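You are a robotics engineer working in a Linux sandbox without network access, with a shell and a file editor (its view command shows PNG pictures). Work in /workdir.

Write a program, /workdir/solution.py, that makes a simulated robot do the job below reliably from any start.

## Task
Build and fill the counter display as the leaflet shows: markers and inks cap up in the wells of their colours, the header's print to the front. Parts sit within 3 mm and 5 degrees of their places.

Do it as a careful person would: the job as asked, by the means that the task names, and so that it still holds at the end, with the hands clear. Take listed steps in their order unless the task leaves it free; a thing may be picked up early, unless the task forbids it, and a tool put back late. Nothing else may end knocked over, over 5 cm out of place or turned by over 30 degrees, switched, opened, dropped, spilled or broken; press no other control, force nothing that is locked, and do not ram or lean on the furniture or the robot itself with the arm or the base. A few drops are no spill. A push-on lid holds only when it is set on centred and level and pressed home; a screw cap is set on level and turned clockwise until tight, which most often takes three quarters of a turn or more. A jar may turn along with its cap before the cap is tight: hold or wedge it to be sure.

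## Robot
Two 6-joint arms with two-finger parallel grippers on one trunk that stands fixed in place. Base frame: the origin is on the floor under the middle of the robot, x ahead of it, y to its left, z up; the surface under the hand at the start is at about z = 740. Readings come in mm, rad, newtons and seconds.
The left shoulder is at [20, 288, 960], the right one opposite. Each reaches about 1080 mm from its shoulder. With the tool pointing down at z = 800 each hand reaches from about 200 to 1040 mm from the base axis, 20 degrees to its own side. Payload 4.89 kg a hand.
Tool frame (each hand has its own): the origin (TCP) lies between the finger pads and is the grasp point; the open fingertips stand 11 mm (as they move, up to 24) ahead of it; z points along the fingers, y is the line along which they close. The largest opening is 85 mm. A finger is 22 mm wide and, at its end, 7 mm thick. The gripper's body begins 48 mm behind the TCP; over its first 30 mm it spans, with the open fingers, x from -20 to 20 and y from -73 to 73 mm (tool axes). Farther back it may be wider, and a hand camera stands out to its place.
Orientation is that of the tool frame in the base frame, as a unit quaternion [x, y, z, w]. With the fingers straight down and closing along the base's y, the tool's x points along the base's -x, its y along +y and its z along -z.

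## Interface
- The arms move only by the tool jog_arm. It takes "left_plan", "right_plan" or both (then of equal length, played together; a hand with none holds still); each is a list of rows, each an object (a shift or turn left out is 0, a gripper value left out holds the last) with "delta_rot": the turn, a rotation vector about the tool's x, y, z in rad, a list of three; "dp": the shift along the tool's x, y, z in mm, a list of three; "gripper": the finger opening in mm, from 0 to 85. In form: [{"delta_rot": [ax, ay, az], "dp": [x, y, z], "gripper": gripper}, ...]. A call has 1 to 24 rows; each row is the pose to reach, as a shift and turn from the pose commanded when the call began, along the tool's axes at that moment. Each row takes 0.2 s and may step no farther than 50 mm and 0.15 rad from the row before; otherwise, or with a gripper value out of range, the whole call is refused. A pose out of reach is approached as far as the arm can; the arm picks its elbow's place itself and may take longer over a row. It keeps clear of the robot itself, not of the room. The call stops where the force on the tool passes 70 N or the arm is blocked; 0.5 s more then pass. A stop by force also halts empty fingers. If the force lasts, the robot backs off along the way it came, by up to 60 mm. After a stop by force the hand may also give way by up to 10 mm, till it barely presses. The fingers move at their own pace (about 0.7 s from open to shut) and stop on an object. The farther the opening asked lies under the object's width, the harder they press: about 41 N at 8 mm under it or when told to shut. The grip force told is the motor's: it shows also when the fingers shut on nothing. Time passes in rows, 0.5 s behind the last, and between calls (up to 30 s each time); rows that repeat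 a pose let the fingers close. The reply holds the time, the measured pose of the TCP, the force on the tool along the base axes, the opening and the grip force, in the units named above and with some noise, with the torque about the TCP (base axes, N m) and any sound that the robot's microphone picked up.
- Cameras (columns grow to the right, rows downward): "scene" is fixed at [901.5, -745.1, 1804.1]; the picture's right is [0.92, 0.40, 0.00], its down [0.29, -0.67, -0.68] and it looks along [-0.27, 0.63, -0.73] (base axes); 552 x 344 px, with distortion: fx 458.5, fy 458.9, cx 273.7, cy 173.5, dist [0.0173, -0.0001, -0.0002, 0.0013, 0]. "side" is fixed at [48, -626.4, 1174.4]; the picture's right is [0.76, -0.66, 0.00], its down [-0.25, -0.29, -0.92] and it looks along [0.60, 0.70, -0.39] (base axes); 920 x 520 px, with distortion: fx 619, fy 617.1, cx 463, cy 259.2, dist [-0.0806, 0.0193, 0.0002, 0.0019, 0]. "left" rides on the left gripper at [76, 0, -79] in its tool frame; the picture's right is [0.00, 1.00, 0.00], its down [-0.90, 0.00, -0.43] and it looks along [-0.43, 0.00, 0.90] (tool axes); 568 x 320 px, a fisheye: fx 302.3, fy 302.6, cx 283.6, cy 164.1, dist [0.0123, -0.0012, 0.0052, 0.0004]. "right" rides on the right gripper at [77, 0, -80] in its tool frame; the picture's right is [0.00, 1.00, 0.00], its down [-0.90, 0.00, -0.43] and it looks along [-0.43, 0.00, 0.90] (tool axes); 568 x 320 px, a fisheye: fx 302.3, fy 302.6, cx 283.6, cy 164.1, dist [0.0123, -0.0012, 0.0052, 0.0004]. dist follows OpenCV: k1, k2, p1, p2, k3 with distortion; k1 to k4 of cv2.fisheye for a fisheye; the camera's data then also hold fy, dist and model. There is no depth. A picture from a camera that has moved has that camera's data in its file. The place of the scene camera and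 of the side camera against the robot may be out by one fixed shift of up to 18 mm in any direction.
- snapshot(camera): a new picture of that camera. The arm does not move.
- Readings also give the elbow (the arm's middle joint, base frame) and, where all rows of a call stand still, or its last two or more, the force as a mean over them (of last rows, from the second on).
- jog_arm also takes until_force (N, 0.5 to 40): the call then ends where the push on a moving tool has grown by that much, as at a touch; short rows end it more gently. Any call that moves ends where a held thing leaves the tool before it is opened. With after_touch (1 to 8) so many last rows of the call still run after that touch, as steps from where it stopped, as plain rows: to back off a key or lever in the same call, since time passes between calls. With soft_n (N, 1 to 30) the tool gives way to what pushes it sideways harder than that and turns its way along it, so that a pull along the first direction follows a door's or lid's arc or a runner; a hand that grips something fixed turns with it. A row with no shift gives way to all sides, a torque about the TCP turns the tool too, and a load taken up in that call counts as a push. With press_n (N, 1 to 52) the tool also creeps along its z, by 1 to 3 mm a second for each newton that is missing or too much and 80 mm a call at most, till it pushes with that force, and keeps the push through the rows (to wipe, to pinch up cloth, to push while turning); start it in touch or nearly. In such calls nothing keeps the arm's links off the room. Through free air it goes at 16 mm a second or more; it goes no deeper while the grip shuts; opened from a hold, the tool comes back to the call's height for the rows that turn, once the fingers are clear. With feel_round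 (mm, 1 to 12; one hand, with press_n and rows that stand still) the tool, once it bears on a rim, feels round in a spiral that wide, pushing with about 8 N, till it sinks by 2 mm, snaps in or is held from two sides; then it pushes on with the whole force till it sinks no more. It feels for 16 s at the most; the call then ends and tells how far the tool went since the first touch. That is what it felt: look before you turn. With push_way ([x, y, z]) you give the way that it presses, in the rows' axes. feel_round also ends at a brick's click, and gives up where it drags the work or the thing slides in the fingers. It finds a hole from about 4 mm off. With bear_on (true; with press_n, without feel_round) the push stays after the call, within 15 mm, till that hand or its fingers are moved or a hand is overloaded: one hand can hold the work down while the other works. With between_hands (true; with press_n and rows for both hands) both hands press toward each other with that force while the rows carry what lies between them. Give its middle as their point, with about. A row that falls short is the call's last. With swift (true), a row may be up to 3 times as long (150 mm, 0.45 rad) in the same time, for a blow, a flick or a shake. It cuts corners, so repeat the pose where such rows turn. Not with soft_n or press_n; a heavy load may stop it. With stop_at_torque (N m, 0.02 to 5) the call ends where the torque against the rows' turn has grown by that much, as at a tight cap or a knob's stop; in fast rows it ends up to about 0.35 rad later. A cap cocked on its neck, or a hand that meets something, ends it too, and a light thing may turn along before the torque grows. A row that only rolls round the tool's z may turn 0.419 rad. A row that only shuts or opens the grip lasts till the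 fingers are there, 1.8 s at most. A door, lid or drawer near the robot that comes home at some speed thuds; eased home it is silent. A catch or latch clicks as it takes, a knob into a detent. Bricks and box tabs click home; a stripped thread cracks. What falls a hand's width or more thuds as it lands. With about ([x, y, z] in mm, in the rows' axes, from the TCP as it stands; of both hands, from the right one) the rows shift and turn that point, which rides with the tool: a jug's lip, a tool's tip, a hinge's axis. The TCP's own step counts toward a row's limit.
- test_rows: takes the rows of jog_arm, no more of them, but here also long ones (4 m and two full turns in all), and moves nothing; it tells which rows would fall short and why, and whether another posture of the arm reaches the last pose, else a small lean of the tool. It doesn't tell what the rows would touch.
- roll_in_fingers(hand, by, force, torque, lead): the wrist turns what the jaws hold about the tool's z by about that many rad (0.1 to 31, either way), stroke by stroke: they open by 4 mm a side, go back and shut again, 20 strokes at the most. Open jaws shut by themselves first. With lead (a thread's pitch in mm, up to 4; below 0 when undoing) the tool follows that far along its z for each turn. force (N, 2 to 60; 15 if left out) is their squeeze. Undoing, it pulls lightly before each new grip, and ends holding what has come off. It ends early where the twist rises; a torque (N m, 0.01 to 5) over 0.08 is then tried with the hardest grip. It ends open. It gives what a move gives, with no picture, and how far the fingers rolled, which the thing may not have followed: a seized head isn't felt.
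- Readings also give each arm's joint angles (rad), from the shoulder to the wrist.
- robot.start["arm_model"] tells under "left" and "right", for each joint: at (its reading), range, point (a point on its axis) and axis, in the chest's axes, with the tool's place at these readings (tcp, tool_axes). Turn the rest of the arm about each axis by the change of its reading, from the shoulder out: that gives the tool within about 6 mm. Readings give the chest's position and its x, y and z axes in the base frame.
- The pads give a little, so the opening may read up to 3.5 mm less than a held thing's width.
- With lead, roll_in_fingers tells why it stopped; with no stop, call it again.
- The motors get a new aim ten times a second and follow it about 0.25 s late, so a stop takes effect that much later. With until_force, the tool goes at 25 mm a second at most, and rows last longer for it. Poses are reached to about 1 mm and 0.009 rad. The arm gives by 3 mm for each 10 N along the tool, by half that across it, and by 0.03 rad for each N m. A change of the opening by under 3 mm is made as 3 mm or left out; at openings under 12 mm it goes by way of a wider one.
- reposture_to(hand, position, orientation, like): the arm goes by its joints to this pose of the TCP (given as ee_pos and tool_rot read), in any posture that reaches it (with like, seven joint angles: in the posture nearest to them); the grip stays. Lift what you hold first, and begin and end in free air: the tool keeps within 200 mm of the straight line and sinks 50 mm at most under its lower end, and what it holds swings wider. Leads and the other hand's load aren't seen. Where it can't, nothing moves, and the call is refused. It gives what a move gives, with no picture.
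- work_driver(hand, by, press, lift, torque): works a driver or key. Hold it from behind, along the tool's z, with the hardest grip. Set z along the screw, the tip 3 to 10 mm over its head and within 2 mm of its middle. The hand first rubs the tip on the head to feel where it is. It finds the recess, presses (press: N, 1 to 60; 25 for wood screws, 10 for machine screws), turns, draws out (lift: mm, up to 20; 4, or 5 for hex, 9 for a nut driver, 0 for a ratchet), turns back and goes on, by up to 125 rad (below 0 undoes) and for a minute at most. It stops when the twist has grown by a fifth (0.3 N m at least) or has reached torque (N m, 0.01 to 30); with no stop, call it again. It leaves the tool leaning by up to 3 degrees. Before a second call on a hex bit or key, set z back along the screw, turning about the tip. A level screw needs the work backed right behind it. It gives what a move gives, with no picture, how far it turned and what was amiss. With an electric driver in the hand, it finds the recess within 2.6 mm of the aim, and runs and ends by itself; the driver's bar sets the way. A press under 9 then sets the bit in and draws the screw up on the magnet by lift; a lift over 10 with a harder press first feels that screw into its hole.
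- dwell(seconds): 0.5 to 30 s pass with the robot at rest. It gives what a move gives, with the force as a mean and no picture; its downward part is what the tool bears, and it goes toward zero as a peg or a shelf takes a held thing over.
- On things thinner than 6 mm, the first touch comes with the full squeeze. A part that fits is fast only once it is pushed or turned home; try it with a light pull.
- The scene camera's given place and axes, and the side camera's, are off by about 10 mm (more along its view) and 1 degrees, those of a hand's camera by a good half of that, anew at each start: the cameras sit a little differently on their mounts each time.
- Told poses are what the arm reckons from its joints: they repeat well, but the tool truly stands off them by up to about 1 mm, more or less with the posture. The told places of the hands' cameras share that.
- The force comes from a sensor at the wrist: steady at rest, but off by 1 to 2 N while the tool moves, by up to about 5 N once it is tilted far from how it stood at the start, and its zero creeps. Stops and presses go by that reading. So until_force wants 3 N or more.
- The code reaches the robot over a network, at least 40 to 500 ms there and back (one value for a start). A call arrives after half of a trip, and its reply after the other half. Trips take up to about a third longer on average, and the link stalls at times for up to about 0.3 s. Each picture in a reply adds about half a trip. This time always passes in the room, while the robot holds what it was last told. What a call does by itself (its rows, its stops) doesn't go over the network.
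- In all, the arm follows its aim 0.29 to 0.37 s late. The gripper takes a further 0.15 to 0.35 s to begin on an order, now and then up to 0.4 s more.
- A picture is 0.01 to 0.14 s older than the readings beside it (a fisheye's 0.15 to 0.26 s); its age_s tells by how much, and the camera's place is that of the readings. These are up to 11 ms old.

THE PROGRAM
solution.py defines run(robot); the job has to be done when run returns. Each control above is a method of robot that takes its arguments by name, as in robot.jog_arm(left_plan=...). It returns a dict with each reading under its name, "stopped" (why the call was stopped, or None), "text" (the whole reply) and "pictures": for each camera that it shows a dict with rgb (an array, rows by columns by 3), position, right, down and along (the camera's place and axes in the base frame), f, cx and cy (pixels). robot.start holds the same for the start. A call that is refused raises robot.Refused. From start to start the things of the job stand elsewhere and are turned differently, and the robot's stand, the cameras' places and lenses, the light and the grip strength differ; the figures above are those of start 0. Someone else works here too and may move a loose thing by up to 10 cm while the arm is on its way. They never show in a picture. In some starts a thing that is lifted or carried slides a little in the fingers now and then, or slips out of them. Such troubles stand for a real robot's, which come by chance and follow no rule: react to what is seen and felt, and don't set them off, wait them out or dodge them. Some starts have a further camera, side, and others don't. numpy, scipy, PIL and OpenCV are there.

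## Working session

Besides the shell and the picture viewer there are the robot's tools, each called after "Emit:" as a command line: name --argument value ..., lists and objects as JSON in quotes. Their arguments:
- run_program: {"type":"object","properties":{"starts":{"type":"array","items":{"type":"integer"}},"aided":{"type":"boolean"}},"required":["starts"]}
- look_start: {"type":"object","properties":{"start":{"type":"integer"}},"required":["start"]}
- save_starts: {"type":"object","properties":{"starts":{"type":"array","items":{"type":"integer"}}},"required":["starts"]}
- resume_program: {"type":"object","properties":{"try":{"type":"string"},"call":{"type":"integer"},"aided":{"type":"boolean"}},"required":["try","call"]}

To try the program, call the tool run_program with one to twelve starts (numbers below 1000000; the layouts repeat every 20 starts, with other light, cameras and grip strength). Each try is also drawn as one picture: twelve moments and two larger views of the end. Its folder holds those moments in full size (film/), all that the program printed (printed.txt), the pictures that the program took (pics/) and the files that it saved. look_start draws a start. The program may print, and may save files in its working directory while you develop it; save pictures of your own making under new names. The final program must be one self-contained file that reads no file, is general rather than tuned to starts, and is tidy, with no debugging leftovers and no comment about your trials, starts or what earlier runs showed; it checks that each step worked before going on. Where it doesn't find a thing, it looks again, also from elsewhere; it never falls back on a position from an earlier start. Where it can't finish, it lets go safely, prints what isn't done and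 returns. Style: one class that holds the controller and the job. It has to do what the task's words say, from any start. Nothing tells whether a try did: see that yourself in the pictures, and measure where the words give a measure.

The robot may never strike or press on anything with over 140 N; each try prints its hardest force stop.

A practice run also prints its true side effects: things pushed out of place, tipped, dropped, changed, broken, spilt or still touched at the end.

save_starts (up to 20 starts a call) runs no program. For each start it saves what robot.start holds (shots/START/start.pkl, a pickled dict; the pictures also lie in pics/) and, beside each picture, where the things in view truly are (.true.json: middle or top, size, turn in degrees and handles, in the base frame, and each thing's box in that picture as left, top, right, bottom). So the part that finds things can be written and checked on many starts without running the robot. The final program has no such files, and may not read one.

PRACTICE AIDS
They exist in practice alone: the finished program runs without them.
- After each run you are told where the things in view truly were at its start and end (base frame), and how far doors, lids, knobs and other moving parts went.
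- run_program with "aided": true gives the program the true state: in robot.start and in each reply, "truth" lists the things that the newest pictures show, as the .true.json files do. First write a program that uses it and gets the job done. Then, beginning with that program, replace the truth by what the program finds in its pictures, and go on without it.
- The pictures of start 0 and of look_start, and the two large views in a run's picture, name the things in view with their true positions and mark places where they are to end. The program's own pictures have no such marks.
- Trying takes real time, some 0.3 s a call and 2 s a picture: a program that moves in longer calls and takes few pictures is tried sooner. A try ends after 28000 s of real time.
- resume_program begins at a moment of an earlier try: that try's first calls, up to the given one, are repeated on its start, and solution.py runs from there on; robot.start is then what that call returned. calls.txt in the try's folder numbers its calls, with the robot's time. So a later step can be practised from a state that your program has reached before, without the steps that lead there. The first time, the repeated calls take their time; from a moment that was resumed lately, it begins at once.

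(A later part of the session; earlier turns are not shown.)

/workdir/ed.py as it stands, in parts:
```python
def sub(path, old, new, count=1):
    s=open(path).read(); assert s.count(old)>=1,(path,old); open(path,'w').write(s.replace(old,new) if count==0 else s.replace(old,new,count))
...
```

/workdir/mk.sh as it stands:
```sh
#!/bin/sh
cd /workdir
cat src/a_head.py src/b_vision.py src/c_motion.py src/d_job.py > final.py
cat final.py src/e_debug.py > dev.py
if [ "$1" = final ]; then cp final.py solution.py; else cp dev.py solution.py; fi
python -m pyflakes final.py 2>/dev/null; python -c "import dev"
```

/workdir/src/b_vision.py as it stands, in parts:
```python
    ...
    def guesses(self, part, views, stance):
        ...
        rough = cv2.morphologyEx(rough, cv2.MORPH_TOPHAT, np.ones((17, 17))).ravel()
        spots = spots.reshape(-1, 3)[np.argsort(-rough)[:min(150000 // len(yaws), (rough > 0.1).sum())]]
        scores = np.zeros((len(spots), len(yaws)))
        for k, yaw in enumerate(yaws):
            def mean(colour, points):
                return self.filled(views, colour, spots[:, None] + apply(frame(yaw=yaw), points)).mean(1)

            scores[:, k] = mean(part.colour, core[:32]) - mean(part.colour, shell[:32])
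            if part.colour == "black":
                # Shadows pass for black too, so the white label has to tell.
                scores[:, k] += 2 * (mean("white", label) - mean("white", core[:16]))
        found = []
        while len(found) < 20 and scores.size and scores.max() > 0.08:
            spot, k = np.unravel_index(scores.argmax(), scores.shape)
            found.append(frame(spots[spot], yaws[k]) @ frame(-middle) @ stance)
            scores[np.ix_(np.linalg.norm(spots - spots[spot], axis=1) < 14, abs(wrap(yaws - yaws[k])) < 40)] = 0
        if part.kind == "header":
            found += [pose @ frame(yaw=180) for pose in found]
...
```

```bash
cd /workdir && cat src/c_motion.py; cat src/e_debug.py
```

```text
    # ------------------------------------------------------------ moving

    def tool(self, hand):
        turn = Rotation.from_quat(self.state[f"{hand}_tool_rot"]).as_rotvec()
        return twist(np.r_[self.state[f"{hand}_ee_pos"], turn])

    def opening(self, hand):
        return self.state[f"{hand}_opening"]

    def force(self, hand):
        return np.array(self.state[f"{hand}_contact_force"])

    def hand_solids(self, hand):
        return [(piece, self.tool(hand)) for piece in hand_model(self.opening(hand))]

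    @staticmethod
    def middle_yaw(hand, pose):
        """The tool's yaw at which the last joint is in the middle of its range."""
        arm = apply(pose, (0, 0, -240))[:2] - (60, 420 * SIDE[hand])
        return np.degrees(np.arctan2(arm[1], arm[0]) + SIDE[hand] * np.arcsin(min(1, 134 / np.linalg.norm(arm))))

    def coordinates(self, hand, pose):
        """Position, yaw, pitch and roll of a tool pose, with the yaw that the wrist can reach."""
        yaw, roll, pitch = Rotation.from_matrix((pose @ DOWN)[:3, :3]).as_euler("ZXY", degrees=True)
        middle = self.middle_yaw(hand, pose)
        return np.r_[pose[:3, 3], middle + wrap(yaw - middle), pitch, roll]

    def path(self, hand, start, end, step, turn):
        """Tool poses on the straight way from start to end, at most a step and a turn apart."""
        first, last = self.coordinates(hand, start), self.coordinates(hand, end)
        count = int(max(np.linalg.norm((last - first)[:3]) / step, abs(last - first)[3:].sum() / turn)) + 1
        return [frame(x[:3], *x[3:]) @ DOWN for x in np.linspace(first, last, count + 1)[1:]]

    def rows(self, hand, poses):
        """Poses as rows, with rotation vectors that run on past half a turn."""
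        rows, turn = [], np.zeros(3)
        for pose in poses:
            step = untwist(inverse(self.tool(hand)) @ pose)
            turn = min((step[3:], step[3:] - 2 * np.pi * unit(step[3:])), key=lambda v: np.linalg.norm(v - turn))
            rows.append(dict(dp=step[:3].tolist(), delta_rot=turn.tolist()))
        return rows

    def reachable(self, hand, pose):
        """Whether the arm can come over a pose from where it is, and down to it."""
        start, height = self.tool(hand), max(SAFE_Z, pose[2, 3])
        over = at_height(start, max(height, start[2, 3]))
        poses = [over, *self.path(hand, over, at_height(pose, height), 300, 60), pose]
        return "every row is in reach" in self.robot.test_rows(**{f"{hand}_plan": self.rows(hand, poses)})["text"]

    def jog(self, hand, rows, **options):
        """Runs rows, and notices if a held part has gone."""
        self.state = self.robot.jog_arm(**{f"{hand}_plan": rows}, **options)
        load = self.load
        if load:
            load.part.pose = self.tool(load.hand) @ load.in_hand
            if self.opening(load.hand) < load.width - 2.5:
                load.part.seen, self.load = load.part.pose[:3, 3], None
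                raise RuntimeError("it slipped out of the fingers")

    def set_fingers(self, hand, opening):
        if abs(self.opening(hand) - opening) > 2:
            self.jog(hand, [dict(gripper=opening)])
            self.jog(hand, [dict(gripper=opening)])

    def move(self, hand, target, step=45, touch=None):
        """Moves straight to a pose. With touch (N) it stops at a contact and tells if there was one."""
        poses = self.path(hand, self.tool(hand), target, step, 8)
        while poses:
            now, poses = poses[:20], poses[20:]
            self.jog(hand, self.rows(hand, now + now[-1:]), **(dict(until_force=touch) if touch else {}))
            if self.state["stopped"] and touch:
                return True
            if self.state["stopped"] or np.linalg.norm((self.tool(hand) - now[-1])[:3, 3]) > 8:
                raise RuntimeError(f"the {hand} arm fell short ({self.state['stopped'] or 'out of reach'})")
        return False

    def line_up(self, hand, target, point=(0, 0, 0)):
        """Moves sideways until a point of the tool frame is over where the target pose has it."""
        for _ in range(4):
            now = self.tool(hand)
            miss = np.linalg.norm((apply(now, point) - apply(target, point))[:2])
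            if miss < 0.5 and np.linalg.norm(untwist(inverse(now) @ target)[3:]) < 0.012:
                break
            self.move(hand, at_height(target, now[2, 3]), step=15)

    def feel_for_opening(self, hand):
        """Presses a held part down and moves it round in a small spiral until it sinks in."""
        down = self.tool(hand)[:3, :3].T @ -UP
        self.jog(hand, [dict(dp=[0, 0, 0])] * 2, press_n=15, feel_round=4, push_way=down.tolist())

    def obstacles(self, hand, part):
        """The solids that a hand which handles a part has to keep off."""
        return self.scenery(part) + ([self.leaflet] if self.leaflet else []) + self.hand_solids(OTHER[hand])

    def holders(self, taken=None):
        """Rough blocks for the racks and the tray in which the parts were found, but that of one to be taken out."""
        return [(solid(None, (0, *part.holder[:2]), (part.holder[2], *part.holder[:2])), at_height(part.home, TABLE_Z))
                for part in self.parts if part.home is not None and not (part is taken and part.hidden)]

    @staticmethod
    def clearance(points, obstacles, enough, table=True):
        """The least gap between points and the obstacles or the table, but at most enough."""
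        least = min(enough, points[:, 2].min() - TABLE_Z) if table else enough
        for piece, pose in obstacles:
            near = np.linalg.norm(points - apply(pose, piece.middle), axis=1) < piece.radius + enough
            if near.any():
                least = min(least, distance(piece, apply(inverse(pose), points[near])).min())
        return least

    def travel(self, hand, target):
        """Goes up and across to above a pose, just high enough to clear everything known."""
        start, body = self.tool(hand), skin(hand_model(self.opening(hand)))[::3]
        part = self.load.part if self.load and self.load.hand == hand else None
        if part:
            body = np.vstack([body, apply(self.load.in_hand, part.skin)])
        lowest = max(start[2, 3], target[2, 3])
        start, end = at_height(start, lowest), at_height(target, lowest)
        swept = np.vstack([apply(pose, body) for pose in [start] + self.path(hand, start, end, 20, 8)])
        obstacles = self.obstacles(hand, part) + self.holders()
        for rise in range(0, 330, 15):
            if self.clearance(swept + rise * UP, obstacles, 30) >= 30:
                break
        else:
            raise RuntimeError(f"the {hand} hand has no free way")
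        if lowest + rise > self.tool(hand)[2, 3] + 2:
            self.move(hand, raised(start, rise), step=30)
        self.move(hand, raised(end, rise))

    def park(self, hand):
        """Takes a hand out of the way, high on its own side."""
        target = frame((380, 430 * SIDE[hand], SAFE_Z + 40)) @ DOWN
        if np.linalg.norm((self.tool(hand) - target)[:2, 3]) > 10:
            self.travel(hand, target)

    def look(self, hand, spot, yaw, pitch, away):
        """A view of a spot from a safe height, or None if the hand can't get there."""
        pose = frame(spot, yaw, pitch) @ DOWN
        eye, along = self.camera[hand][:3, 3], self.camera[hand][:3, 2]
        pose[:3, 3] -= pose[:3, :3] @ (eye + away * along)
        along = pose[:3, :3] @ along
        pose[:3, 3] += along * max(0, SAFE_Z - pose[2, 3]) / along[2]
        body = apply(pose, skin(hand_model(85)))
        if self.clearance(body, self.hand_solids(OTHER[hand]), 70) < 70 or not self.reachable(hand, pose):
            return None
        self.travel(hand, pose)
        if self.tool(hand)[2, 3] > pose[2, 3] + 3:
            self.move(hand, pose)
        self.set_fingers(hand, 85)
        return self.snapshot(hand)



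# ================================================================ development only
import pickle, time, traceback
BIAS = 0
DROPS = 4
INSPECT = 0
ONLY = ()


class Recorder:
    def __init__(s, robot):
        s.r = robot; s.Refused = robot.Refused; s.start = robot.start; s.log = [('start', {}, s.pack(robot.start))]; s.truth = []
    def pack(s, r):
        r = {k: v for k, v in r.items() if k != 'text' or 'time_s' not in r}
        r['pictures'] = {k: dict(p, rgb=cv2.imencode('.png', p['rgb'])[1]) for k, p in r.get('pictures', {}).items() if k in SIDE}
        return r
    def __getattr__(s, name):
        def call(**kw):
            r = getattr(s.r, name)(**kw)
            if 'truth' in r: s.truth = r['truth']
            s.log.append((name, kw, s.pack(r))); return r
        return call


class Debug(DisplayBuilder):
    lines = []; biased = None; drops = {}; skip = (); notes = []
    def __init__(s, robot):
        super().__init__(robot); g = np.random.default_rng(int(robot.start['pictures']['left']['rgb'].sum()))
        s.drops = {s.parts[i].name: ('mid', g.uniform()) for i in ([g.choice(3), *g.choice(range(3, 9), 2, replace=False), g.choice(range(9, 12))] if DROPS else [])}
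    def say(s, *a):
        s.lines.append(f"[{len(s.robot.log)} {s.state['time_s']:.0f}s] " + ' '.join(str(x) for x in a))
    def truth_of(s, part, pose):
        key = dict(cheek='cheek', bridge='bridge', header='header', marker=part.colour + ' refill marker', ink=part.colour + ' ink refill')[part.kind]
        c = apply(pose, (part.skin.min(0) + part.skin.max(0)) / 2)
        return min([t for t in s.robot.truth if key in t['name']], key=lambda t: np.linalg.norm(c - t['centre']), default=None)
    def true_of(s, part, pose):
        t = s.truth_of(part, pose); c = apply(pose, (part.skin.min(0) + part.skin.max(0)) / 2)
        return f"err {(c - t['centre']).round(1)} tilt {angle(pose[:3, 2], UP):.1f}/{t['tilt']}" if t else ''
    def best_fit(s, body, views, starts, sigma, axes=None):
        r = super().best_fit(body, views, starts, sigma, axes)
        import sys
        who = sys._getframe(1).f_code.co_name
        if r is None and not who.startswith('search'):
            q = s.fit(body, views, starts[0], sigma, axes); s.say('  ', who, body.name, 'NONE', round(q.share, 2), q.count, s.has_colour(body, views, q.pose), s.true_of(body, starts[0]))
        elif r is not None: s.say('  ', who, body.name, len(starts), round(r.share, 2), r.count, s.true_of(body, r.pose))
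        return r
    def fit_base(s, view, start, sigma):
        r = super().fit_base(view, start, sigma)
        s.say('   base', view.hand, round(r.share, 2), r.count, r.pose[:3, 3].round(1), round(yaw_of(r.pose), 1)); return r
    def move(s, hand, target, step=45, touch=None):
        if s.load and s.load.hand == hand and s.load.part.name in s.drops:
            stage, k = s.drops[s.load.part.name]; now = s.tool(hand); way = (target - now)[:3, 3]
            up = target[2, 3] - (s.load.rest @ inverse(s.load.in_hand))[2, 3]; want = 15 + 70 * k
            if stage == 'lift' and up > want and way[2] > 2 or stage == 'mid' and np.linalg.norm(way[:2]) > 100:
                P = s.path(hand, now, target, 2, 8)
                super().move(hand, raised(target, want - up) if stage == 'lift' else P[int(len(P) * (0.15 + 0.6 * k))], step)
                part = s.load.part; del s.drops[part.name]; s.say('DROP', stage, s.tool(hand)[:3, 3].round())
                s.jog(hand, [dict(gripper=part.width + 8)] * 4); s.jog(hand, [dict(dp=[0, 0, 0])] * 8)
                t = s.truth_of(part, part.pose); print('DROP', part.name, stage, t and (t['centre'], t['tilt']))
                s.jog(hand, [dict(gripper=max(0, part.width - 9))] * 5)
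        if BIAS and (step, touch) in ((1.5, 6), (2.5, 13)) and s.tries == 0 and s.biased is not None: target = at_height(s.biased, target[2, 3]); s.biased = None
        r = super().move(hand, target, step, touch)
        if touch and (r or step < 3): s.say('  touch' if r else '  notouch', (s.tool(hand) - target)[:3, 3].round(1), s.state[hand + '_contact_force'], s.state['stopped'] if r and 'as was asked' not in s.state['stopped'] else '')
        if (step, touch) in ((1.5, 6), (2.5, 13)): s.tries += 1
        return r
    def measure_grip(s, views):
        r = super().measure_grip(views); x = s.load.slid
        s.say('   slide', round(x, 1), untwist(s.load.in_hand)[:3].round(1), 'y', round(apply(s.load.in_hand, (0, 0, s.load.part.grip[0]))[1], 2))
        if abs(x) > 3 and f'slid{x:.0f}' not in s.notes: s.notes.append(f'slid{x:.0f}')
        return r
    def lift(s):
        p = (s.force(s.load.hand) - s.load.free_force).round(1); s.say('  push', p)
        if np.linalg.norm(p[:2]) > 1.5: s.notes.append(f'push{np.linalg.norm(p[:2]):.0f}')
        super().lift()
    def grip(s, part, plan, width):
        s.say('  grasp', plan.hand, s.coordinates(plan.hand, plan.pose).round(), round(plan.opening), 'part', part.pose[:3, 3].round(), part.pose[:3, 2].round(2), 'flat', part.flat); super().grip(part, plan, width)
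    def rearrange(s, part):
        s.say('REARRANGE', part.name, s.true_of(part, part.pose)); super().rearrange(part)
    def plan_stand_up(s, hand, part):
        r = super().plan_stand_up(hand, part); s.say('  plan_stand_up', hand, r and s.coordinates(hand, r.end).round())
        if r: s.notes.append('standup')
        return r
    def plan_lay_out(s, hand, part):
        t = time.process_time(); r = super().plan_lay_out(hand, part); s.say('  plan_lay_out', hand, r and s.coordinates(hand, r.end).round(), round(time.process_time() - t))
        if r: s.notes.append('layout')
        return r
    def install(s, part):
        if ONLY and part.kind not in ONLY or part.kind in s.skip: return
        s.say('INSTALL', part.name); s.tries = 0; s.notes = []
        if INSPECT and part.name[:4] in ('blac', 'blue', 'firs', 'brid', 'head', 'purp'): s.probe(part, 'empty')
        try: super().install(part)
        except RuntimeError as e:
            if not DROPS: raise
            if part.kind == 'cheek': s.skip = ('bridge',)
            print('GAVE UP', part.name); s.clear_hands(); return
        if INSPECT and part.name[:4] in ('blac', 'blue', 'firs', 'brid', 'head', 'purp'): s.probe(part, 'full')
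        off = inverse(s.base.pose @ part.goal) @ part.pose
        s.say('DONE', part.name, s.tries, off[:3, 3].round(1), off[:2, 2].round(3) * 57)
        if s.tries > 1 or s.notes: print(part.name, 'tries', s.tries, *s.notes)
    def probe(s, part, what):
        keep = dict(vars(part)); part.seen = (s.base.pose @ part.goal)[:3, 3]; part.placed = False
        if what == 'full': part.pose = None
        base = s.base.pose; s.say('PROBE', what, part.name); r = s.inspect(part); s.say('PROBED', what, part.name, r); vars(part).update(keep)
    def header_truth(s, part):
        s.snapshot(part.hand); T = s.robot.truth
        h = [t for t in T if 'header' in t['name']]; b = [t for t in T if 'base' in t['name']]
        if not (h and b): return 'no truth'
        y = s.base.pose[:3, 1]
        return f"{(np.array(h[0]['centre']) - b[0]['centre']) @ y - 56:.1f}mm"
    def check(s, part, cameras):
        r = super().check(part, cameras)
        if r and part.kind == 'header': s.notes.append(f'lean{(inverse(s.base.pose) @ part.pose)[1, 2] * 57.3:.1f}/{s.header_truth(part)}')
        return r
    def feel_for_opening(s, hand):
        a = s.tool(hand); t = s.state['time_s']; super().feel_for_opening(hand); m = (s.tool(hand) - a)[:3, 3].round(1)
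        s.say('  feel', m, round(s.state['time_s'] - t), s.state[hand + '_contact_force'], (s.state['stopped'] or '')[28:90]); s.notes.append(f'feel{m[2]:.0f}')
    def line_up(s, hand, target, point=(0, 0, 0)):
        if BIAS and np.any(point) and s.tries == 0:
            t = np.random.default_rng(len(s.robot.log)).uniform(0, 6.3); target = frame((BIAS * np.cos(t), BIAS * np.sin(t), 0)) @ target; s.biased = target
        super().line_up(hand, target, point)
    def clear_hands(s):
        import sys
        s.say('CLEAR'); super().clear_hands()


def run(robot):
    np.set_printoptions(suppress=True)
    r = Recorder(robot); d = Debug(r)
    try: d.build()
    except Exception: print('CRASH', traceback.format_exc()[-420:])
    finally:
        pickle.dump(r.log, open('log.pkl', 'wb')); open('trace.txt', 'w').write('\n'.join(d.lines) + '\n')
```

```bash
cd /workdir && sed -n 1,300p src/d_job.py
```

```text
    # ------------------------------------------------------------ knowing where things are

    def set_base(self, pose):
        for part in self.parts:
            if part.placed:
                part.pose = pose @ inverse(self.base.pose) @ part.pose
        self.base.pose = pose

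    def fit_base(self, view, start, sigma):
        """The base's pose in a view, fitted with the parts in it as they stand at start."""
        known = self.base.pose
        self.set_base(start)
        found = self.fit(self.base, [view], start, sigma, reaches=(9, 6, 4, 2.5, 2))
        self.set_base(start if known is None else known)
        return found

    def find_base(self, hand):
        """Finds the base anywhere on the table. Returns the view and the pose fitted in it."""
        self.park(OTHER[hand])
        bridge = self.parts[2]
        for y, yaw in product((0, 150, -150), (0, -40, 40)):
            view = self.look(hand, (480, y, TABLE_Z), yaw * SIDE[hand], 18, 440)
            if view is None:
                continue
            starts = self.base_guesses(view)
            if bridge.placed:
                stance = frame((0, 0, TABLE_Z + BRIDGE_SEAT))
                starts += [pose @ frame(yaw=spin) @ inverse(bridge.goal)
                           for pose, spin in product(self.guesses(bridge, [view], stance)[:8], bridge.spins)]
            found = max((self.fit_base(view, start, spread((10, 10, 15), (1, 1, 4))) for start in starts),
                        key=lambda fit: fit.merit)
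            if found.share > 0.72 and found.count > 80:
                self.set_base(frame((*found.pose[:2, 3], TABLE_Z), yaw_of(found.pose)))
                return view, found.pose
        raise RuntimeError("the base is not to be seen")

    def calibrate(self, hand):
        """Measures how a hand's camera sits, from views of the base all round."""
        for _ in range(3):
            sightings = [self.find_base(hand)]
            for yaw, pitch, away in ((0, 15, 340), (-70, -5, 350), (-130, 15, 330), (-30, -15, 400), (60, 20, 330)):
                self.mount[hand], pose, _ = self.solve_mount(sightings)
                view = self.look(hand, apply(pose, BASE_TOP * UP), yaw * SIDE[hand], pitch, away)
                if view is not None:
                    found = self.fit_base(view, pose, spread((10, 10, 15), (1, 1, 4)))
                    if found.share > 0.7:
                        sightings.append((view, found.pose))
            self.mount[hand], pose, worst = self.solve_mount(sightings)
            if len(sightings) > 4 and worst < 0.9:
                return self.set_base(pose)
            self.mount[hand] = np.eye(4)
        raise RuntimeError(f"the {hand} camera's views of the base don't agree")

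    def find_leaflet(self, hand):
        """Finds the leaflet's stand behind the base, so that the hands keep off it."""
        spot = self.base.pose[:3, 3] + (230, 0, 40)
        views = [view for yaw in (-25, 25) if (view := self.look(hand, spot, yaw, -10, 560))]
        if views:
            self.leaflet = self.leaflet_block(views)

    def track_base(self, views):
        """Follows the base in the first view that shows it, and lines the others up with that one.

        Returns the views; none at all if the base isn't about where it was.
        """
        lined_up, tracked = [], False
        for view in views:
            level = frame((*self.base.pose[:2, 3], TABLE_Z), yaw_of(self.base.pose))
            found = self.fit_base(view, level, spread((4, 4, 0.7), (0.1, 0.1, 2)))
            if found.share > 0.62 and found.count > 40:
                if tracked:
                    view = Record(**{**vars(view), "pose": self.base.pose @ inverse(found.pose) @ view.pose})
                else:
                    self.set_base(found.pose)
                tracked = True
            lined_up.append(view)
        return lined_up if tracked else []

    def find(self, part, anywhere=False):
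        """Looks for a part round where it was last seen, or its like, and then all over the table."""
        if len(self.wide_views) > 1 and not anywhere and self.search(part, self.wide_views, False):
            return
        like = [other.seen for other in self.parts if other.kind == part.kind and other.seen is not None]
        first = part.seen if part.seen is not None else np.mean(like or [(540, 300 * SIDE[part.hand], 0)], axis=0)
        others = sorted(product((380, 620), (-400, -130, 130, 400)), key=lambda p: np.linalg.norm(first[:2] - p))
        for x, y in [first[:2]] + others:
            hand = self.hand_for(part, y)
            self.park(OTHER[hand])
            self.wide_views = []
            for yaw, pitch in ((0, -5), (-45, 10), (35, 10), (-90, 15)):
                view = self.look(hand, (x, y, TABLE_Z + 50), yaw * SIDE[hand], pitch, 400)
                if view is None:
                    continue
                self.wide_views = self.wide_views[-2:] + [view]
                count = len(self.wide_views)
                if count > 1 and self.search(part, self.wide_views, anywhere or count > 2):
                    return
        raise RuntimeError(f"the {part.name} is not to be seen")

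    def follow(self, part, view):
        """Brings a loose part's pose up to date from a near view."""
        views, middle = [view], apply(part.pose, (0, 0, 0 if part.hidden else part.grip[0] / 2))
        if part.kind == "header":
            # It shows only edge-on, and it may lean either way.
            sigma = spread((0.3, 4, 0.5), (1, 0.2, 3))
        elif part.flat:
            sigma = spread((4, 4, 0.5), (0.15, 0.15, 3))
        else:
            views, sigma = self.wide_views + views, spread((4, 4, 1.5), (2, 2, 3))
        axes = frame(middle, yaw_of(part.pose))
        found = self.best_fit(part, views, [part.pose], sigma, axes)
        if found is None and part.kind == "header":
            starts = [part.pose @ frame((0, y, 0), roll=lean) for y, lean in product((0, -2, 2), (0, -1.2, 1.2))]
            found = self.best_fit(part, views, starts, sigma, axes)
        if found is None:
            raise RuntimeError("it is not where it was")
        part.pose, part.seen = found.pose, found.pose[:3, 3]

    def measure_grip(self, views):
        """Fits how the held part sits in the fingers. Returns the fit.

        The part may have slid down, and one that has met a rim may have pivoted between the pads.
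        """
        load, tool = self.load, self.tool(self.load.hand)
        axes, gripped = frame(tool[:3, 3], yaw_of(tool @ DOWN)), tool @ load.gripped
        pivots = load.knocked and len(views) > 1
        sigma = spread((2 if len(views) > 1 else 0.4, 1.5, 2), (0.2, 4 if pivots else 0.4, 0.5))
        starts = [axes @ frame(pitch=pitch) @ inverse(axes) @ raised(gripped, -load.slid)
                  for pitch in ((0, -3, 3) if pivots else (0,))]
        found = self.best_fit(load.part, views, starts, sigma, axes)
        if load.part.kind != "header" or len(views) > 1:
            other = self.best_fit(load.part, views, [raised(gripped, -slide) for slide in range(0, 44, 4)], sigma, axes)
            if other and other.share > 0.5 and other.count > 40 and (not found or other.merit > 1.15 * found.merit):
                found = other
        if found:
            load.in_hand, load.part.pose = inverse(tool) @ found.pose, found.pose
            load.slid = gripped[2, 3] - found.pose[2, 3]
            if pivots:
                load.gripped = inverse(tool) @ raised(found.pose, load.slid)
        return found

    def centre_camera(self):
        """Trims a camera's mount until the held part shows midway between the fingers.

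        Far things stay where they show, since the mount was measured on those.
        """
        load, near, far = self.load, 110, 370
        off = apply(load.in_hand, (0, 0, load.part.grip[0]))[1]
        turn = 0.7 * np.clip(off, -2, 2) / (far - near)
        self.mount[load.hand] = self.mount[load.hand] @ twist(np.array([-far * turn, 0, 0, 0, turn, 0]))

    def confirm(self, part, views):
        """Whether the views show a part seated in its place rather than caught above it."""
        part.hidden, goal = 0, self.base.pose @ part.goal
        leans = np.linspace(-2.4, 2.4, 7) if part.kind == "header" else [0]
        seated = self.best_fit(part, views, [goal @ frame(roll=lean) for lean in leans],
                               spread((0.8, 0.8, 3), (1.5, 1.5, 0.7)))
        if seated is None:
            return False
        caught = part.kind != "header" and self.best_fit(part, views, [raised(goal, rise) for rise in (9, 18)],
                                                         spread((4, 4, 2), (4, 4, 2)))
        if caught and caught.share > seated.share and caught.pose[2, 3] > goal[2, 3] + 7:
            return False
        off = inverse(goal) @ seated.pose
        if np.linalg.norm(off[:2, 3]) < 2.7 and abs(off[2, 3]) < 5 and angle(off[:3, 2], UP) < 4:
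            part.pose, part.placed = seated.pose, True
        return part.placed

    def check(self, part, cameras):
        """Draws the first of the hands up off a part, and confirms its seat in views from before and after."""
        hand, part.placed = cameras[0], False
        views = [self.snapshot(hand)]
        self.move(hand, raised(self.tool(hand), 55), step=12)
        views += [self.snapshot(camera) for camera in cameras]
        return self.confirm(part, self.track_base(views) or views)

    def inspect(self, part):
        """Whether a part that has left the hand over its place is seated there after all."""
        hand, (height, yaws, pitch) = part.hand, part.grip
        if np.linalg.norm(part.seen[:2] - (self.base.pose @ part.goal)[:2, 3]) > 40:
            return False
        self.park(OTHER[hand])
        seat = self.best_seat(hand, part, inverse(frame((0, 0, height), yaws[0], pitch) @ DOWN))
        if seat is None:
            return False
        self.set_fingers(hand, part.opening)
        self.travel(hand, raised(seat.pose, 120))
        self.move(hand, raised(seat.pose, 45), step=5, touch=7)
        return self.accept(part, [hand] + self.post_watcher(hand, part))

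    # ------------------------------------------------------------ choosing grips

    @staticmethod
    def hand_for(part, y):
        return part.hand if y * SIDE[part.hand] > -130 else OTHER[part.hand]

    def best_pose(self, hand, part, poses, opening, costs=repeat(0)):
        """Of tool poses, the one in reach with the most room, the least turn of the wrist and the least cost.

        Poses like those that have failed before are shunned.
        """
        body, obstacles, holders = skin(hand_model(opening)), self.obstacles(hand, part), self.holders(part)
        ranked = []
        for pose, cost in zip(poses, costs):
            turn = abs(self.coordinates(hand, pose)[3] - self.middle_yaw(hand, pose))
            points = np.vstack([apply(pose, body), apply(raised(pose, 30), body)])
            if turn < 170 and abs(pose[2, 1]) < 0.2 and (gap := self.clearance(points, obstacles, 10)) > 0:
                repeats = sum(np.linalg.norm((pose - other)[:3, 3]) < 8 and abs(pose[:3, 1] @ other[:3, 1]) > 0.9
                              for other in self.shunned)
                cost += 10 - self.clearance(points, holders, gap) + (turn / 80) ** 2 + 12 * repeats
                ranked.append(Record(pose=pose, opening=opening, cost=cost))
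        ranked.sort(key=lambda option: option.cost)
        return next((option for option in ranked if self.reachable(hand, option.pose)), None)

    def best_seat(self, hand, part, in_hand):
        """The best tool pose that puts a held part in its place."""
        goal = self.base.pose @ part.goal
        poses = [goal @ frame(yaw=spin) @ inverse(in_hand) for spin in part.spins]
        return self.best_pose(hand, part, poses, part.opening)

    @staticmethod
    def kept_above(floor, width, tool):
        """A tool pose, raised until fingers that have closed to a width are clear of a height."""
        fingers = np.vstack([piece.corners for piece in hand_model(width)[4:]])
        return raised(tool, max(0, max(floor, TABLE_Z) + 1.5 - apply(tool, fingers)[:, 2].min()))

    def best_grasp(self, hand, part):
        """The tool pose with which an upright part can best be both taken and put in its place."""
        height, yaws, favoured = part.grip
        floor, options = part.pose[2, 3] - (20 if part.hidden else 0), []
        shifts = (0, 45, -45, 85, -85) if part.kind == "bridge" else (0,)
        ways = [(shift, 0) for shift in shifts] + [(0, pitch) for pitch in (-10, 10, 20, -20, 40)]
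        for order, (shift, pitch) in enumerate(ways):
            for yaw in yaws:
                hold = frame((shift, 0, height), yaw, favoured + pitch) @ DOWN
                poses = [self.kept_above(floor, part.width, part.pose @ frame(yaw=spin) @ hold) for spin in part.spins]
                grasp = self.best_pose(hand, part, poses, part.opening)
                seat = grasp and self.best_seat(hand, part, self.in_hand(part, grasp.pose))
                if seat:
                    grasp.cost += seat.cost + order
                    options.append(grasp)
            if any(option.cost < 12 + order for option in options):
                break
        return min(options, key=lambda option: option.cost, default=None)

    def has_room(self, hand, part, poses, opening, margin):
        """Whether the hand and the end of its forearm keep a margin off all other things in these poses."""
        body = skin(hand_model(opening))[::2]
        forearm = [(x, y * SIDE[hand], -65) for x, y in product((-160, -100, -40), range(-50, 190, 25))]
        points = np.vstack([np.vstack([apply(pose, body),
                                       apply(frame(apply(pose, (0, 0, -242)), self.middle_yaw(hand, pose)), forearm)])
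                            for pose in poses])
        obstacles = self.obstacles(hand, part) + self.holders()
        return (points[:, 2].min() > TABLE_Z - 2 and self.clearance(points, obstacles, margin, False) >= margin
                and all(self.reachable(hand, pose) for pose in poses))

    def slants(self, part, lying):
        """The tool poses that take a part lying on the table at a slant, and that then stand it on its foot."""
        heading, spot = yaw_of(lying, 2), apply(lying, (0, 0, 0.58 * part.skin[:, 2].max()))
        pick = self.kept_above(TABLE_Z, girth(part, lying, heading), frame(spot, heading, 45) @ DOWN)
        return [pick, frame((*spot[:2], TABLE_Z), heading, -90) @ inverse(frame(lying[:3, 3], heading)) @ pick]

    def plan_stand_up(self, hand, part):
        """The first and last tool pose that stand a part up. It has to lie in the open, across the arm."""
        if not part.flat or part.pose[2, 2] > 0.5 or apply(part.pose, part.skin)[:, 2].min() > TABLE_Z + 5:
            return None
        heading, poses = yaw_of(part.pose, 2), self.slants(part, part.pose)
        opening = girth(part, part.pose, heading) + 15
        across = abs(np.sin(np.radians(heading - self.middle_yaw(hand, part.pose @ DOWN)))) > 0.75
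        if across and self.has_room(hand, part, poses, opening, 8):
            return Record(pose=poses[0], end=poses[1], opening=opening)

    def best_pick(self, hand, part):
        """The tool pose that takes a part from above, however it lies or leans: by its sides, else by its ends."""
        along, heights = part.skin[:, part.axis], apply(part.pose, part.skin)[:, 2]
        middle, reach = (along.max() + along.min()) / 2, np.ptp(along) / 2 - 12
        for turn, shifts in ((0, np.linspace(-reach, reach, 7)), (90, (0,))):
            heading, poses, costs = yaw_of(part.pose, part.axis) + turn, [], []
            width = girth(part, part.pose, heading)
            for shift, rise, flip, pitch in product(shifts, (0, 4), (0, 180), (0, -18, 18, -35, 35)):
                pose = frame(apply(part.pose, (middle + shift) * np.eye(3)[part.axis]), heading + flip, pitch) @ DOWN
                poses.append(self.kept_above(heights[abs(along - middle - shift) < 12].min() + rise, width, pose))
                costs.append(abs(shift) / 15 + rise / 2 + abs(pitch) / 10)
            if width < 70 and (pick := self.best_pose(hand, part, poses, width + 15, costs)):
                return pick

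    def plan_lay_out(self, hand, part):
        """The first and last tool pose that move a part to the nearest open place among the holders."""
        pick = self.best_pick(hand, part)
        if pick is None:
            return None
        heading, points = yaw_of(part.pose, part.axis), apply(part.pose, part.skin)
        middle = np.r_[points.mean(0)[:2], points[:, 2].min()]
        stance = max(part.lying, key=lambda pose: abs(pose[2, :3] @ part.pose[2, :3]), default=None)
        homes = np.array([other.home[:2, 3] for other in self.parts if other.home is not None])
        spots = product(*map(np.arange, homes.min(0) - (20, 160), homes.max(0) + (20, 160), (30, 30)))
        spots = sorted(spots, key=lambda spot: np.linalg.norm(middle[:2] - spot))
        obstacles = self.obstacles(hand, part) + self.holders()
        for margin, spot, turn in product((35, 18), spots, (90, -90)):
            place = frame((*spot, TABLE_Z))
```

```bash
cd /workdir && sed -n 300,600p src/d_job.py
```

```text
            place = frame((*spot, TABLE_Z))
            shift = place @ frame(yaw=self.middle_yaw(hand, place @ DOWN) + turn) @ inverse(frame(middle, heading))
            if self.clearance(apply(shift, points), obstacles, margin, False) >= margin:
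                poses = [shift @ pick.pose]
                if stance is not None:
                    poses += self.slants(part, at_height(shift @ frame(part.pose[:3, 3], heading), TABLE_Z) @ stance)
                if self.has_room(hand, part, poses, pick.opening, margin):
                    return Record(pose=pick.pose, end=poses[0], opening=pick.opening)

    def choose(self, part, planner):
        """The plan of the first hand for which a planner has one, or None."""
        first = self.hand_for(part, part.pose[1, 3])
        for hand in (first, OTHER[first]):
            self.park(OTHER[hand])
            if plan := planner(hand, part):
                return Record(hand=hand, **vars(plan))

    @staticmethod
    def in_hand(part, tool):
        return inverse(tool) @ spun(part, part.pose, tool[:3, 1])

    # ------------------------------------------------------------ taking and placing

    def grip(self, part, plan, width):
        """Closes a hand on a part that is at least so wide there, looking again on the way down."""
        hand, grasp, planned = plan.hand, plan.pose, self.in_hand(part, plan.pose)

        def look_again():
            self.follow(part, self.snapshot(hand))
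            pose = spun(part, part.pose, (grasp @ planned)[:3, 1])
            if part.kind == "header":
                # Gripped at a lean, it would bind in its slot.
                pose = pose @ frame(roll=-np.degrees(pose[2, 1]))
            return pose @ inverse(planned)

        self.set_fingers(hand, plan.opening)
        self.travel(hand, raised(grasp, 110))
        for rise in (48, 0):
            target = raised(look_again(), rise)
            self.line_up(hand, target)
            if self.move(hand, target, step=5, touch=7) and self.tool(hand)[2, 3] > target[2, 3] + 3:
                self.shunned.append(target)
                raise RuntimeError("the fingers met something")
        target, free_force = look_again(), self.force(hand)
        if np.linalg.norm((target - self.tool(hand))[:2, 3]) > 4:
            raise RuntimeError("it has moved")
        self.wide_views = []
        self.set_fingers(hand, max(0, width - 9))
        if not max(1, width - 5) < self.opening(hand) < plan.opening - 10:
            self.shunned.append(target)
            raise RuntimeError("the fingers did not close on it")
        # The pads have centred and squared the part; the rest of the miss stays.
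        miss = untwist(inverse(target) @ self.tool(hand)) * (1, 0, 1, 0, 1, 0)
        in_hand = inverse(twist(miss)) @ planned
        self.load = Record(hand=hand, part=part, gripped=in_hand, in_hand=in_hand, slid=0.0, knocked=False,
                           rest=self.tool(hand) @ in_hand, width=self.opening(hand), opening=plan.opening,
                           free_force=free_force)
        part.hidden, part.flat = 0, False

    def lift(self):
        """Draws the held part out of its holder, giving way sideways where it binds."""
        load, hand = self.load, self.load.hand
        for _ in range(5):
            push = (self.force(hand) - load.free_force) * (1, 1, 0)
            if np.linalg.norm(push) > 1.5:
                self.move(hand, frame(1.5 * unit(push) + 0.15 * push) @ self.tool(hand))
            load.rest = at_height(self.tool(hand) @ load.in_hand, load.rest[2, 3])
            if not self.move(hand, raised(load.rest, 40) @ inverse(load.in_hand), step=5, touch=15):
                break
        else:
            raise RuntimeError("it sticks in its holder")

    def take(self, part):
        """Gets an upright part into a hand. False if it can't be gripped as it is."""
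        grasp = part.pose[2, 2] > 0.8 and self.choose(part, self.best_grasp)
        if not grasp:
            return False
        self.grip(part, grasp, part.width)
        self.lift()
        found = self.measure_grip([self.snapshot(grasp.hand)])
        if self.load.slid > 12:
            raise RuntimeError("it has slid in the fingers")
        if found and found.share > 0.55:
            self.centre_camera()
        return True

    def rearrange(self, part):
        """Stands a fallen part up on the table or, where there is no room for that, moves it into the open."""
        plan = self.choose(part, self.plan_stand_up) or self.choose(part, self.plan_lay_out)
        if not plan:
            raise RuntimeError("there is no room to take hold of it")
        self.grip(part, plan, girth(part, part.pose, yaw_of(plan.pose @ DOWN)) / 2)
        self.lift()
        self.load.rest = plan.end @ self.load.in_hand
        self.put_down()

    def release(self):
        load, self.load = self.load, None
        self.set_fingers(load.hand, load.opening)
        load.part.seen = load.part.pose[:3, 3]

    def lower(self, target):
        """Lowers the held part until it bears. A marker pivots between the pads under more than a light push."""
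        step, touch = (1.5, 6) if self.load.part.kind == "marker" else (2.5, 13)
        self.move(self.load.hand, target, step, touch)

    def put_down(self):
        """Sets a held part down at its rest: where it was taken from, unless it was given a new one."""
        if self.load is None:
            return
        load, hand = self.load, self.load.hand
        home = load.rest @ inverse(load.in_hand)
        off = untwist(inverse(home) @ self.tool(hand))
        if np.linalg.norm((home - self.tool(hand))[:2, 3]) > 25 or np.linalg.norm(off[3:]) > 0.2:
            self.travel(hand, raised(home, 60))
            self.move(hand, raised(home, 60), step=12)
        for offset in OFFSETS:
            target = frame(offset) @ home
            self.line_up(hand, target, load.in_hand[:3, 3])
            self.lower(raised(target, -4))
            if self.tool(hand)[2, 3] < target[2, 3] + 6 or offset == OFFSETS[-1]:
                break
            self.move(hand, raised(self.tool(hand), 7), step=4)
        self.release()

    def post_watcher(self, hand, part):
        """Sets the other hand's camera where it sees a part's place from the side."""
        watcher, goal = OTHER[hand], self.base.pose @ part.goal
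        yaws = [-SIDE[watcher] * yaw for yaw in (30, 50, 70, 90, 110, 130)]
        across = {yaw: abs(np.sin(np.radians(yaw - yaw_of(self.tool(hand))))) for yaw in yaws}
        for yaw, pitch in product(sorted(yaws, key=across.get, reverse=True), (-28, -15)):
            if self.look(watcher, apply(goal, 60 * UP), yaw, pitch, 450) is not None:
                return [watcher]
        return []

    def sight(self, cameras):
        """Measures the base and the held part in the same pictures. False if the base has moved off."""
        views = self.track_base([self.snapshot(camera) for camera in cameras])
        if views:
            self.measure_grip(views)
        return bool(views)

    def withdraw(self, rise, free_force):
        """Draws the held part back after a miss. If the base comes along, sets it down and lets go."""
        hand = self.load.hand
        self.move(hand, raised(self.tool(hand), rise), step=4)
        if self.force(hand)[2] < free_force - 2:
            self.move(hand, raised(self.tool(hand), -rise - 8), step=2.5, touch=20)
            self.release()
            raise RuntimeError("it has jammed")

    def insert(self, spin, cameras):
        """Lowers the held part into its place, feeling for the opening. False if the base has moved off."""
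        load, hand, part = self.load, self.load.hand, self.load.part

        def seat():
            return self.base.pose @ part.goal @ spin @ inverse(load.in_hand)

        def height():
            return self.tool(hand)[2, 3] - seat()[2, 3]

        if not self.sight(cameras):
            return False
        rim = part.rims[-1]
        self.line_up(hand, seat(), load.in_hand[:3, 3])
        self.move(hand, raised(seat(), rim + 5), step=5, touch=8)
        for attempt, offset in enumerate(OFFSETS[:1] + OFFSETS):
            if not self.sight(cameras):
                return False
            if height() < rim + 2:
                self.move(hand, raised(self.tool(hand), rim + 5 - height()), step=4)
            target = seat() @ frame(offset)
            self.line_up(hand, target, load.in_hand[:3, 3])
            free_force = self.force(hand)[2]
            self.lower(raised(target, -6 - max(0, load.slid)))
            # A marker would only pivot in the fingers if it were moved round on a rim.
            if height() > 4 and attempt and part.kind != "marker":
                self.feel_for_opening(hand)
            if height() < 4:
                return True
            rim = min((rim for rim in part.rims if rim > height() - 5), default=height())
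            self.withdraw(max(5, rim + 6 - height()), free_force)
            load.knocked = True
            if len(cameras) == 1:
                cameras += self.post_watcher(hand, part)
        raise RuntimeError("it does not go in")

    def place(self):
        """Carries the held part over its place, seats it, lets go and checks it."""
        load, hand, part = self.load, self.load.hand, self.load.part
        for attempt in range(3):
            seat = self.best_seat(hand, part, load.in_hand)
            if seat is None:
                raise RuntimeError("there is no room to put it in")
            goal = self.base.pose @ part.goal
            tops = [apply(other.pose, other.skin)[:, 2].max() for other in self.parts if other.placed]
            hover = raised(seat.pose, max(tops, default=TABLE_Z + BASE_TOP) + 35 - goal[2, 3])
            self.travel(hand, hover)
            if self.tool(hand)[2, 3] > hover[2, 3] + 20:
                self.move(hand, hover, step=12)
            cameras = [hand] + (self.post_watcher(hand, part) if attempt or part.kind == "header" else [])
            if self.insert(inverse(goal) @ seat.pose @ load.in_hand, cameras):
                break
            self.move(hand, raised(self.tool(hand), 80), step=10)
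            self.find_base(OTHER[hand])
            self.park(OTHER[hand])
        else:
            raise RuntimeError("the base does not stay put")
        self.release()
        if not self.accept(part, cameras):
            raise RuntimeError("it does not show in its place")

    def accept(self, part, cameras):
        """Whether the part between the open fingers is in its place. The header is also rid of its lean."""
        if self.check(part, cameras) and part.kind == "header":
            self.straighten(part, cameras)
        return part.placed

    def straighten(self, part, cameras):
        """Tips the header to and fro with the open fingers as long as it leans too far in its slot.

        Tipped right over, its foot slides to the far wall of the slot. Tipped back just past upright,
        it rests against that wall; how far that is, is learnt from which way it then leans.
        """
        hand, goal = cameras[0], self.base.pose @ part.goal
        hold, play, past = inverse(goal) @ self.tool(hand), (self.opening(hand) - part.width) / 2, 1.7
        hold[1:3, 3] = 0, part.grip[0]
        for attempt in range(8):
            lean = np.degrees((inverse(self.base.pose) @ part.pose)[1, 2])
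            if not part.placed or abs(lean) < 1.3:
                break
            past += 0.6 * np.sign(lean) * (attempt > 0)
            if not self.move(hand, goal @ hold, step=5, touch=7):
                for shift in (play + 6, 1.5 - play):
                    self.move(hand, goal @ frame((0, shift, 0)) @ hold, step=2)
                for _ in range(20):
                    if (inverse(goal) @ self.tool(hand))[1, 3] > 0.2 - play - past:
                        self.move(hand, frame(-0.5 * goal[:3, 1]) @ self.tool(hand))
                self.move(hand, goal @ hold, step=2)
            self.check(part, cameras)

    # ------------------------------------------------------------ the job

    def clear_hands(self):
        """Sets down what is held, eases any other grip and draws the hands up."""
        if self.load:
            self.park(OTHER[self.load.hand])
            self.put_down()
        for hand in SIDE:
            if self.state[f"{hand}_finger_force"] > 3:
                self.set_fingers(hand, min(85, self.opening(hand) + 16))
            if self.tool(hand)[2, 3] < SAFE_Z - 5:
                self.move(hand, at_height(self.tool(hand), SAFE_Z), step=15)

    def install(self, part):
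        """Brings one part to its place, looking for it anew after whatever goes wrong."""
        for attempt in range(9):
            try:
                if attempt:
                    self.clear_hands()
                    part.pose = None
                    if self.inspect(part):
                        return
                    self.find(part, anywhere=True)
                if self.take(part):
                    return self.place()
                self.rearrange(part)
            except (RuntimeError, self.robot.Refused) as trouble:
                print(f"{part.name}: {trouble}")
        raise RuntimeError(f"the {part.name} could not be put in")

    def build(self):
        try:
            for hand in ("right", "left"):
                self.calibrate(hand)
                if self.leaflet is None:
                    self.find_leaflet(hand)
                self.wide_views = []
                for part in sorted(self.parts, key=lambda part: part.kind == "cheek"):
                    if part.hand == hand:
                        self.find(part)
            for part in self.parts:
                self.install(part)
        except (RuntimeError, self.robot.Refused) as trouble:
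            print(f"Stopped: {trouble}")
        for step in (self.clear_hands, self.put_down, lambda: self.park("right"), lambda: self.park("left")):
            try:
                step()
            except (RuntimeError, self.robot.Refused) as trouble:
                print(f"While clearing the hands: {trouble}")
        missing = [part.name for part in self.parts if not part.placed]
        print(f"Not done: {', '.join(missing)}" if missing else "The display is built and filled.")


def run(robot):
    DisplayBuilder(robot).build()
```

```bash
cd /workdir && cat inittest.py ed.py; ls runs | tail -40; cat casetest.py
```

```text
from rep import *
import re,glob,io,contextlib
from multiprocessing import Pool
def one(run):
    lines=open(f'runs/{run}/trace.txt').read().split('\n')
    first=int(re.match(r'\[(\d+)',[l for l in lines if 'INSTALL' in l][0]).group(1))
    with contextlib.redirect_stdout(io.StringIO()) as o: d=replay(run,first)
    L=d.robot.L; T={}
    for e in L[:first]:
        for t in e[2].get('truth',[]): T[t['name'],tuple(t['centre'])]=t
    d.robot.truth=list(T.values()); out=[]
    for p in d.parts:
        if p.pose is None: out.append(p.name+' NONE'); continue
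        e=np.linalg.norm(apply(p.pose,(p.skin.min(0)+p.skin.max(0))/2)-d.truth_of(p,p.pose)['centre'])
        if e>2.5: out.append(f'{p.name} {e:.1f}')
    sh=[l.split()[6] for l in d.lines if 'search black' in l]
    return f"{run[-4:]} {'' if len(d.robot.log)==first else 'DIVERGED '+str(len(d.robot.log))} {' '.join(sh)} {out or ''}"
if __name__=='__main__':
    R=[r.split('/')[1] for a in sys.argv[1:] for r in sorted(glob.glob(f'runs/{a}*'))]
    with Pool(2) as P: print(' | '.join(P.map(one,R)))
def sub(path, old, new, count=1):
    s=open(path).read(); assert s.count(old)>=1,(path,old); open(path,'w').write(s.replace(old,new) if count==0 else s.replace(old,new,count))
def between(path,a,b,new):
    s=open(path).read(); i=s.index(a); j=s.index(b,i); open(path,'w').write(s[:i]+new+s[j:])
A,B,C,D,E='src/a_head.py','src/b_vision.py','src/c_motion.py','src/d_job.py','src/e_debug.py'
018_start1000
018_start1001
018_start1002
018_start1003
018_start1004
018_start1005
018_start1006
018_start1007
018_start1008
018_start1009
018_start1010
018_start1011
019_start1000
019_start1001
019_start1002
019_start1003
019_start1006
019_start1008
019_start1012
019_start1013
019_start1014
019_start1015
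019_start1016
019_start1017
020_start1008
021_start1013
022_start1004
022_start1012
022_start1013
022_start1014
022_start1015
022_start1016
022_start1017
022_start1018
023_start1004
023_start1012
023_start1013
023_start1014
023_start1015
023_start1016
from rep import *
import glob,time
from multiprocessing import Pool
def build(c):
    d=Debug.__new__(Debug); d.robot=Record(log=[],truth=c['truth'],start=None); d.lines=[]
    d.state=c['views'][0]['state']; d.base=base_model(); d.base.pose=c['base']
    d.parts=[cheek_model("first cheek", -114), cheek_model("second cheek", 114), bridge_model(),*(marker_model(*w) for w in MARKER_WELLS.items()),*(ink_model(*w) for w in INK_WELLS.items()), header_model()]
    d.mount,d.tint,d.shunned,d.load,d.wide_views=c['mount'],c['tint'],[],None,[]
    d.leaflet=c['leaflet'] and (hull_of(None,c['leaflet'][0]),c['leaflet'][1]); later=False
    for p,h in zip(d.parts,c['homes']):
        p.home=h
        if p.name in c['done']: p.pose,p.placed=d.base.pose@p.goal,True
        elif p.name==c['name']: part=p; later=True
        elif later or p.kind=='bridge': p.pose,p.hidden=h,TABLE_Z+p.holder[2]
    V=[]
    for v in c['views']:
        d.state=v['state']; rgb=v['rgb'].astype(np.float32)/255; h=v['hand']
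        V.append(Record(**{**v,'rgb':rgb},masks={},light=cv2.GaussianBlur(rgb**2.2,(0,0),0.6),fingers=[(s,d.tool(h)) for s in hand_model(d.opening(h))[4:]],other_hand=d.hand_solids(OTHER[h])))
    return d,part,V
def one(c):
    d,p,V=build(c); t=time.time()
    key=dict(cheek='cheek',bridge='bridge',marker=p.colour+' refill marker',ink=p.colour+' ink refill')[p.kind]
    T=[x for x in c['truth'] if key in x['name']]
    if not T or min(x['centre'][2] for x in T)<700: return None
    for k in range(2,len(V)+1):
        if d.search(p,V[:k][-3:],True): break
    else: return f"{c['run']} {p.name}: MISSED {[(x['centre'],x['tilt']) for x in T]}"
    tr=d.truth_of(p,p.pose); e=apply(p.pose,(p.skin.min(0)+p.skin.max(0))/2)-tr['centre']; dt=abs(abs(90-angle(p.pose[:3,2],UP))-abs(90-tr['tilt']))
    s=[l for l in d.lines if 'search' in l]
    d.reachable=lambda hand,pose: np.linalg.norm(pose[:2,3]-(20,288*SIDE[hand]))<850 and np.linalg.norm(pose[:2,3])>230
    d.park=lambda hand: None; d.state=dict(d.state)
    for hand in SIDE: d.state[f'{hand}_ee_pos']=[380,430*SIDE[hand],1080]; d.state[f'{hand}_tool_rot']=[0,1,0,0]
    plan='G' if p.pose[2,2]>0.8 and d.choose(p,d.best_grasp) else 'S' if d.choose(p,d.plan_stand_up) else 'L' if d.choose(p,d.plan_lay_out) else 'NOPLAN'
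    ok=np.linalg.norm(e)<3 and dt<4
    return f"{c['run']} {p.name}: {'ok' if ok else 'BAD'} {plan} v{k} "+('' if ok else f"err {e.round()} tilt {angle(p.pose[:3,2],UP):.0f}/{tr['tilt']} at {tr['centre']}")+f" {time.time()-t:.0f}s"
if __name__=='__main__':
    C=[c for f in sorted(glob.glob('runs/*/cases.pkl')) for c in pickle.load(open(f,'rb')) if len(sys.argv)<2 or any(a in c['run']+' '+c['name'] for a in sys.argv[1:])]
    with Pool(2) as P:
        for r in P.imap(one,C):
            if r: print(r.replace('_start',' '),flush=True)
```

```bash
cd /workdir && python - <<'E'
from ed import *
sub(B,'''            if part.colour == "black":
                # Shadows pass''','''            if part.colour == "black" and not part.hidden:
                # Shadows pass''')
E
./mk.sh && time python inittest.py 019
```

```text
1000  0.8 0.76 ['black marker 2.6', 'red marker 2.5'] | 1001  0.78 0.66  | 1002  0.79 0.74  | 1003  0.8 0.75 ['second cheek 3.6'] | 1006  0.85 0.77  | 1008  0.79 0.75 ['black marker 3.1', 'blue marker 2.9', 'orange marker 4.0', 'red marker 3.1'] | 1012  0.84 0.79  | 1013  0.83 0.75 ['black marker 2.5'] | 1014  0.87 0.71  | 1015  0.84 0.8  | 1016  0.9 0.82 ['bridge 3.0'] | 1017  0.85 0.73 
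real	2m22.048s
user	4m18.176s
sys	0m10.342s
```

```bash
cd /workdir && (timeout 560 python inittest.py 018 023)
```

```text
1000  0.8 0.79 ['black marker 2.7', 'blue marker 2.6', 'green marker 2.8', 'red marker 3.2'] | 1001  0.74 0.58  | 1002  0.78 0.76  | 1003  0.79 0.75 ['second cheek 3.2'] | 1004  0.91 0.69 ['header 7.5'] | 1005  0.84 0.74 ['black marker 2.7', 'blue marker 2.5', 'orange marker 2.7', 'purple marker 2.6'] | 1006  0.9 0.73  | 1007  0.79 0.75  | 1008  0.79 0.78  | 1009  0.83 0.74  | 1010  0.75 0.68  | 1011  0.75 0.68  | 1004  0.89 0.72  | 1012  0.83 0.78  | 1013  0.82 0.79 ['red marker 3.0'] | 1014  0.87 0.7  | 1015  0.84 0.76  | 1016  0.9 0.83 
```

```bash
cd /workdir && (timeout 560 python casetest.py black)
```

```text
016 119 black ink: ok L v2  31s
017 107 black marker: ok L v2  37s
017 107 black ink: ok L v2  39s
017 129 black ink: ok L v2  38s
023 1004 black ink: ok L v2  36s
023 1013 black ink: ok L v2  31s
023 1016 black marker: ok G v2  27s
```

```bash
cd /workdir && sed -i 's/^DROPS = 4/DROPS = 0/' src/e_debug.py && ./mk.sh && grep -n "^DROPS\|^ONLY\|^BIAS\|^INSPECT" solution.py
```

```text
1430:BIAS = 0
1431:DROPS = 0
1432:INSPECT = 0
1433:ONLY = ()
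```

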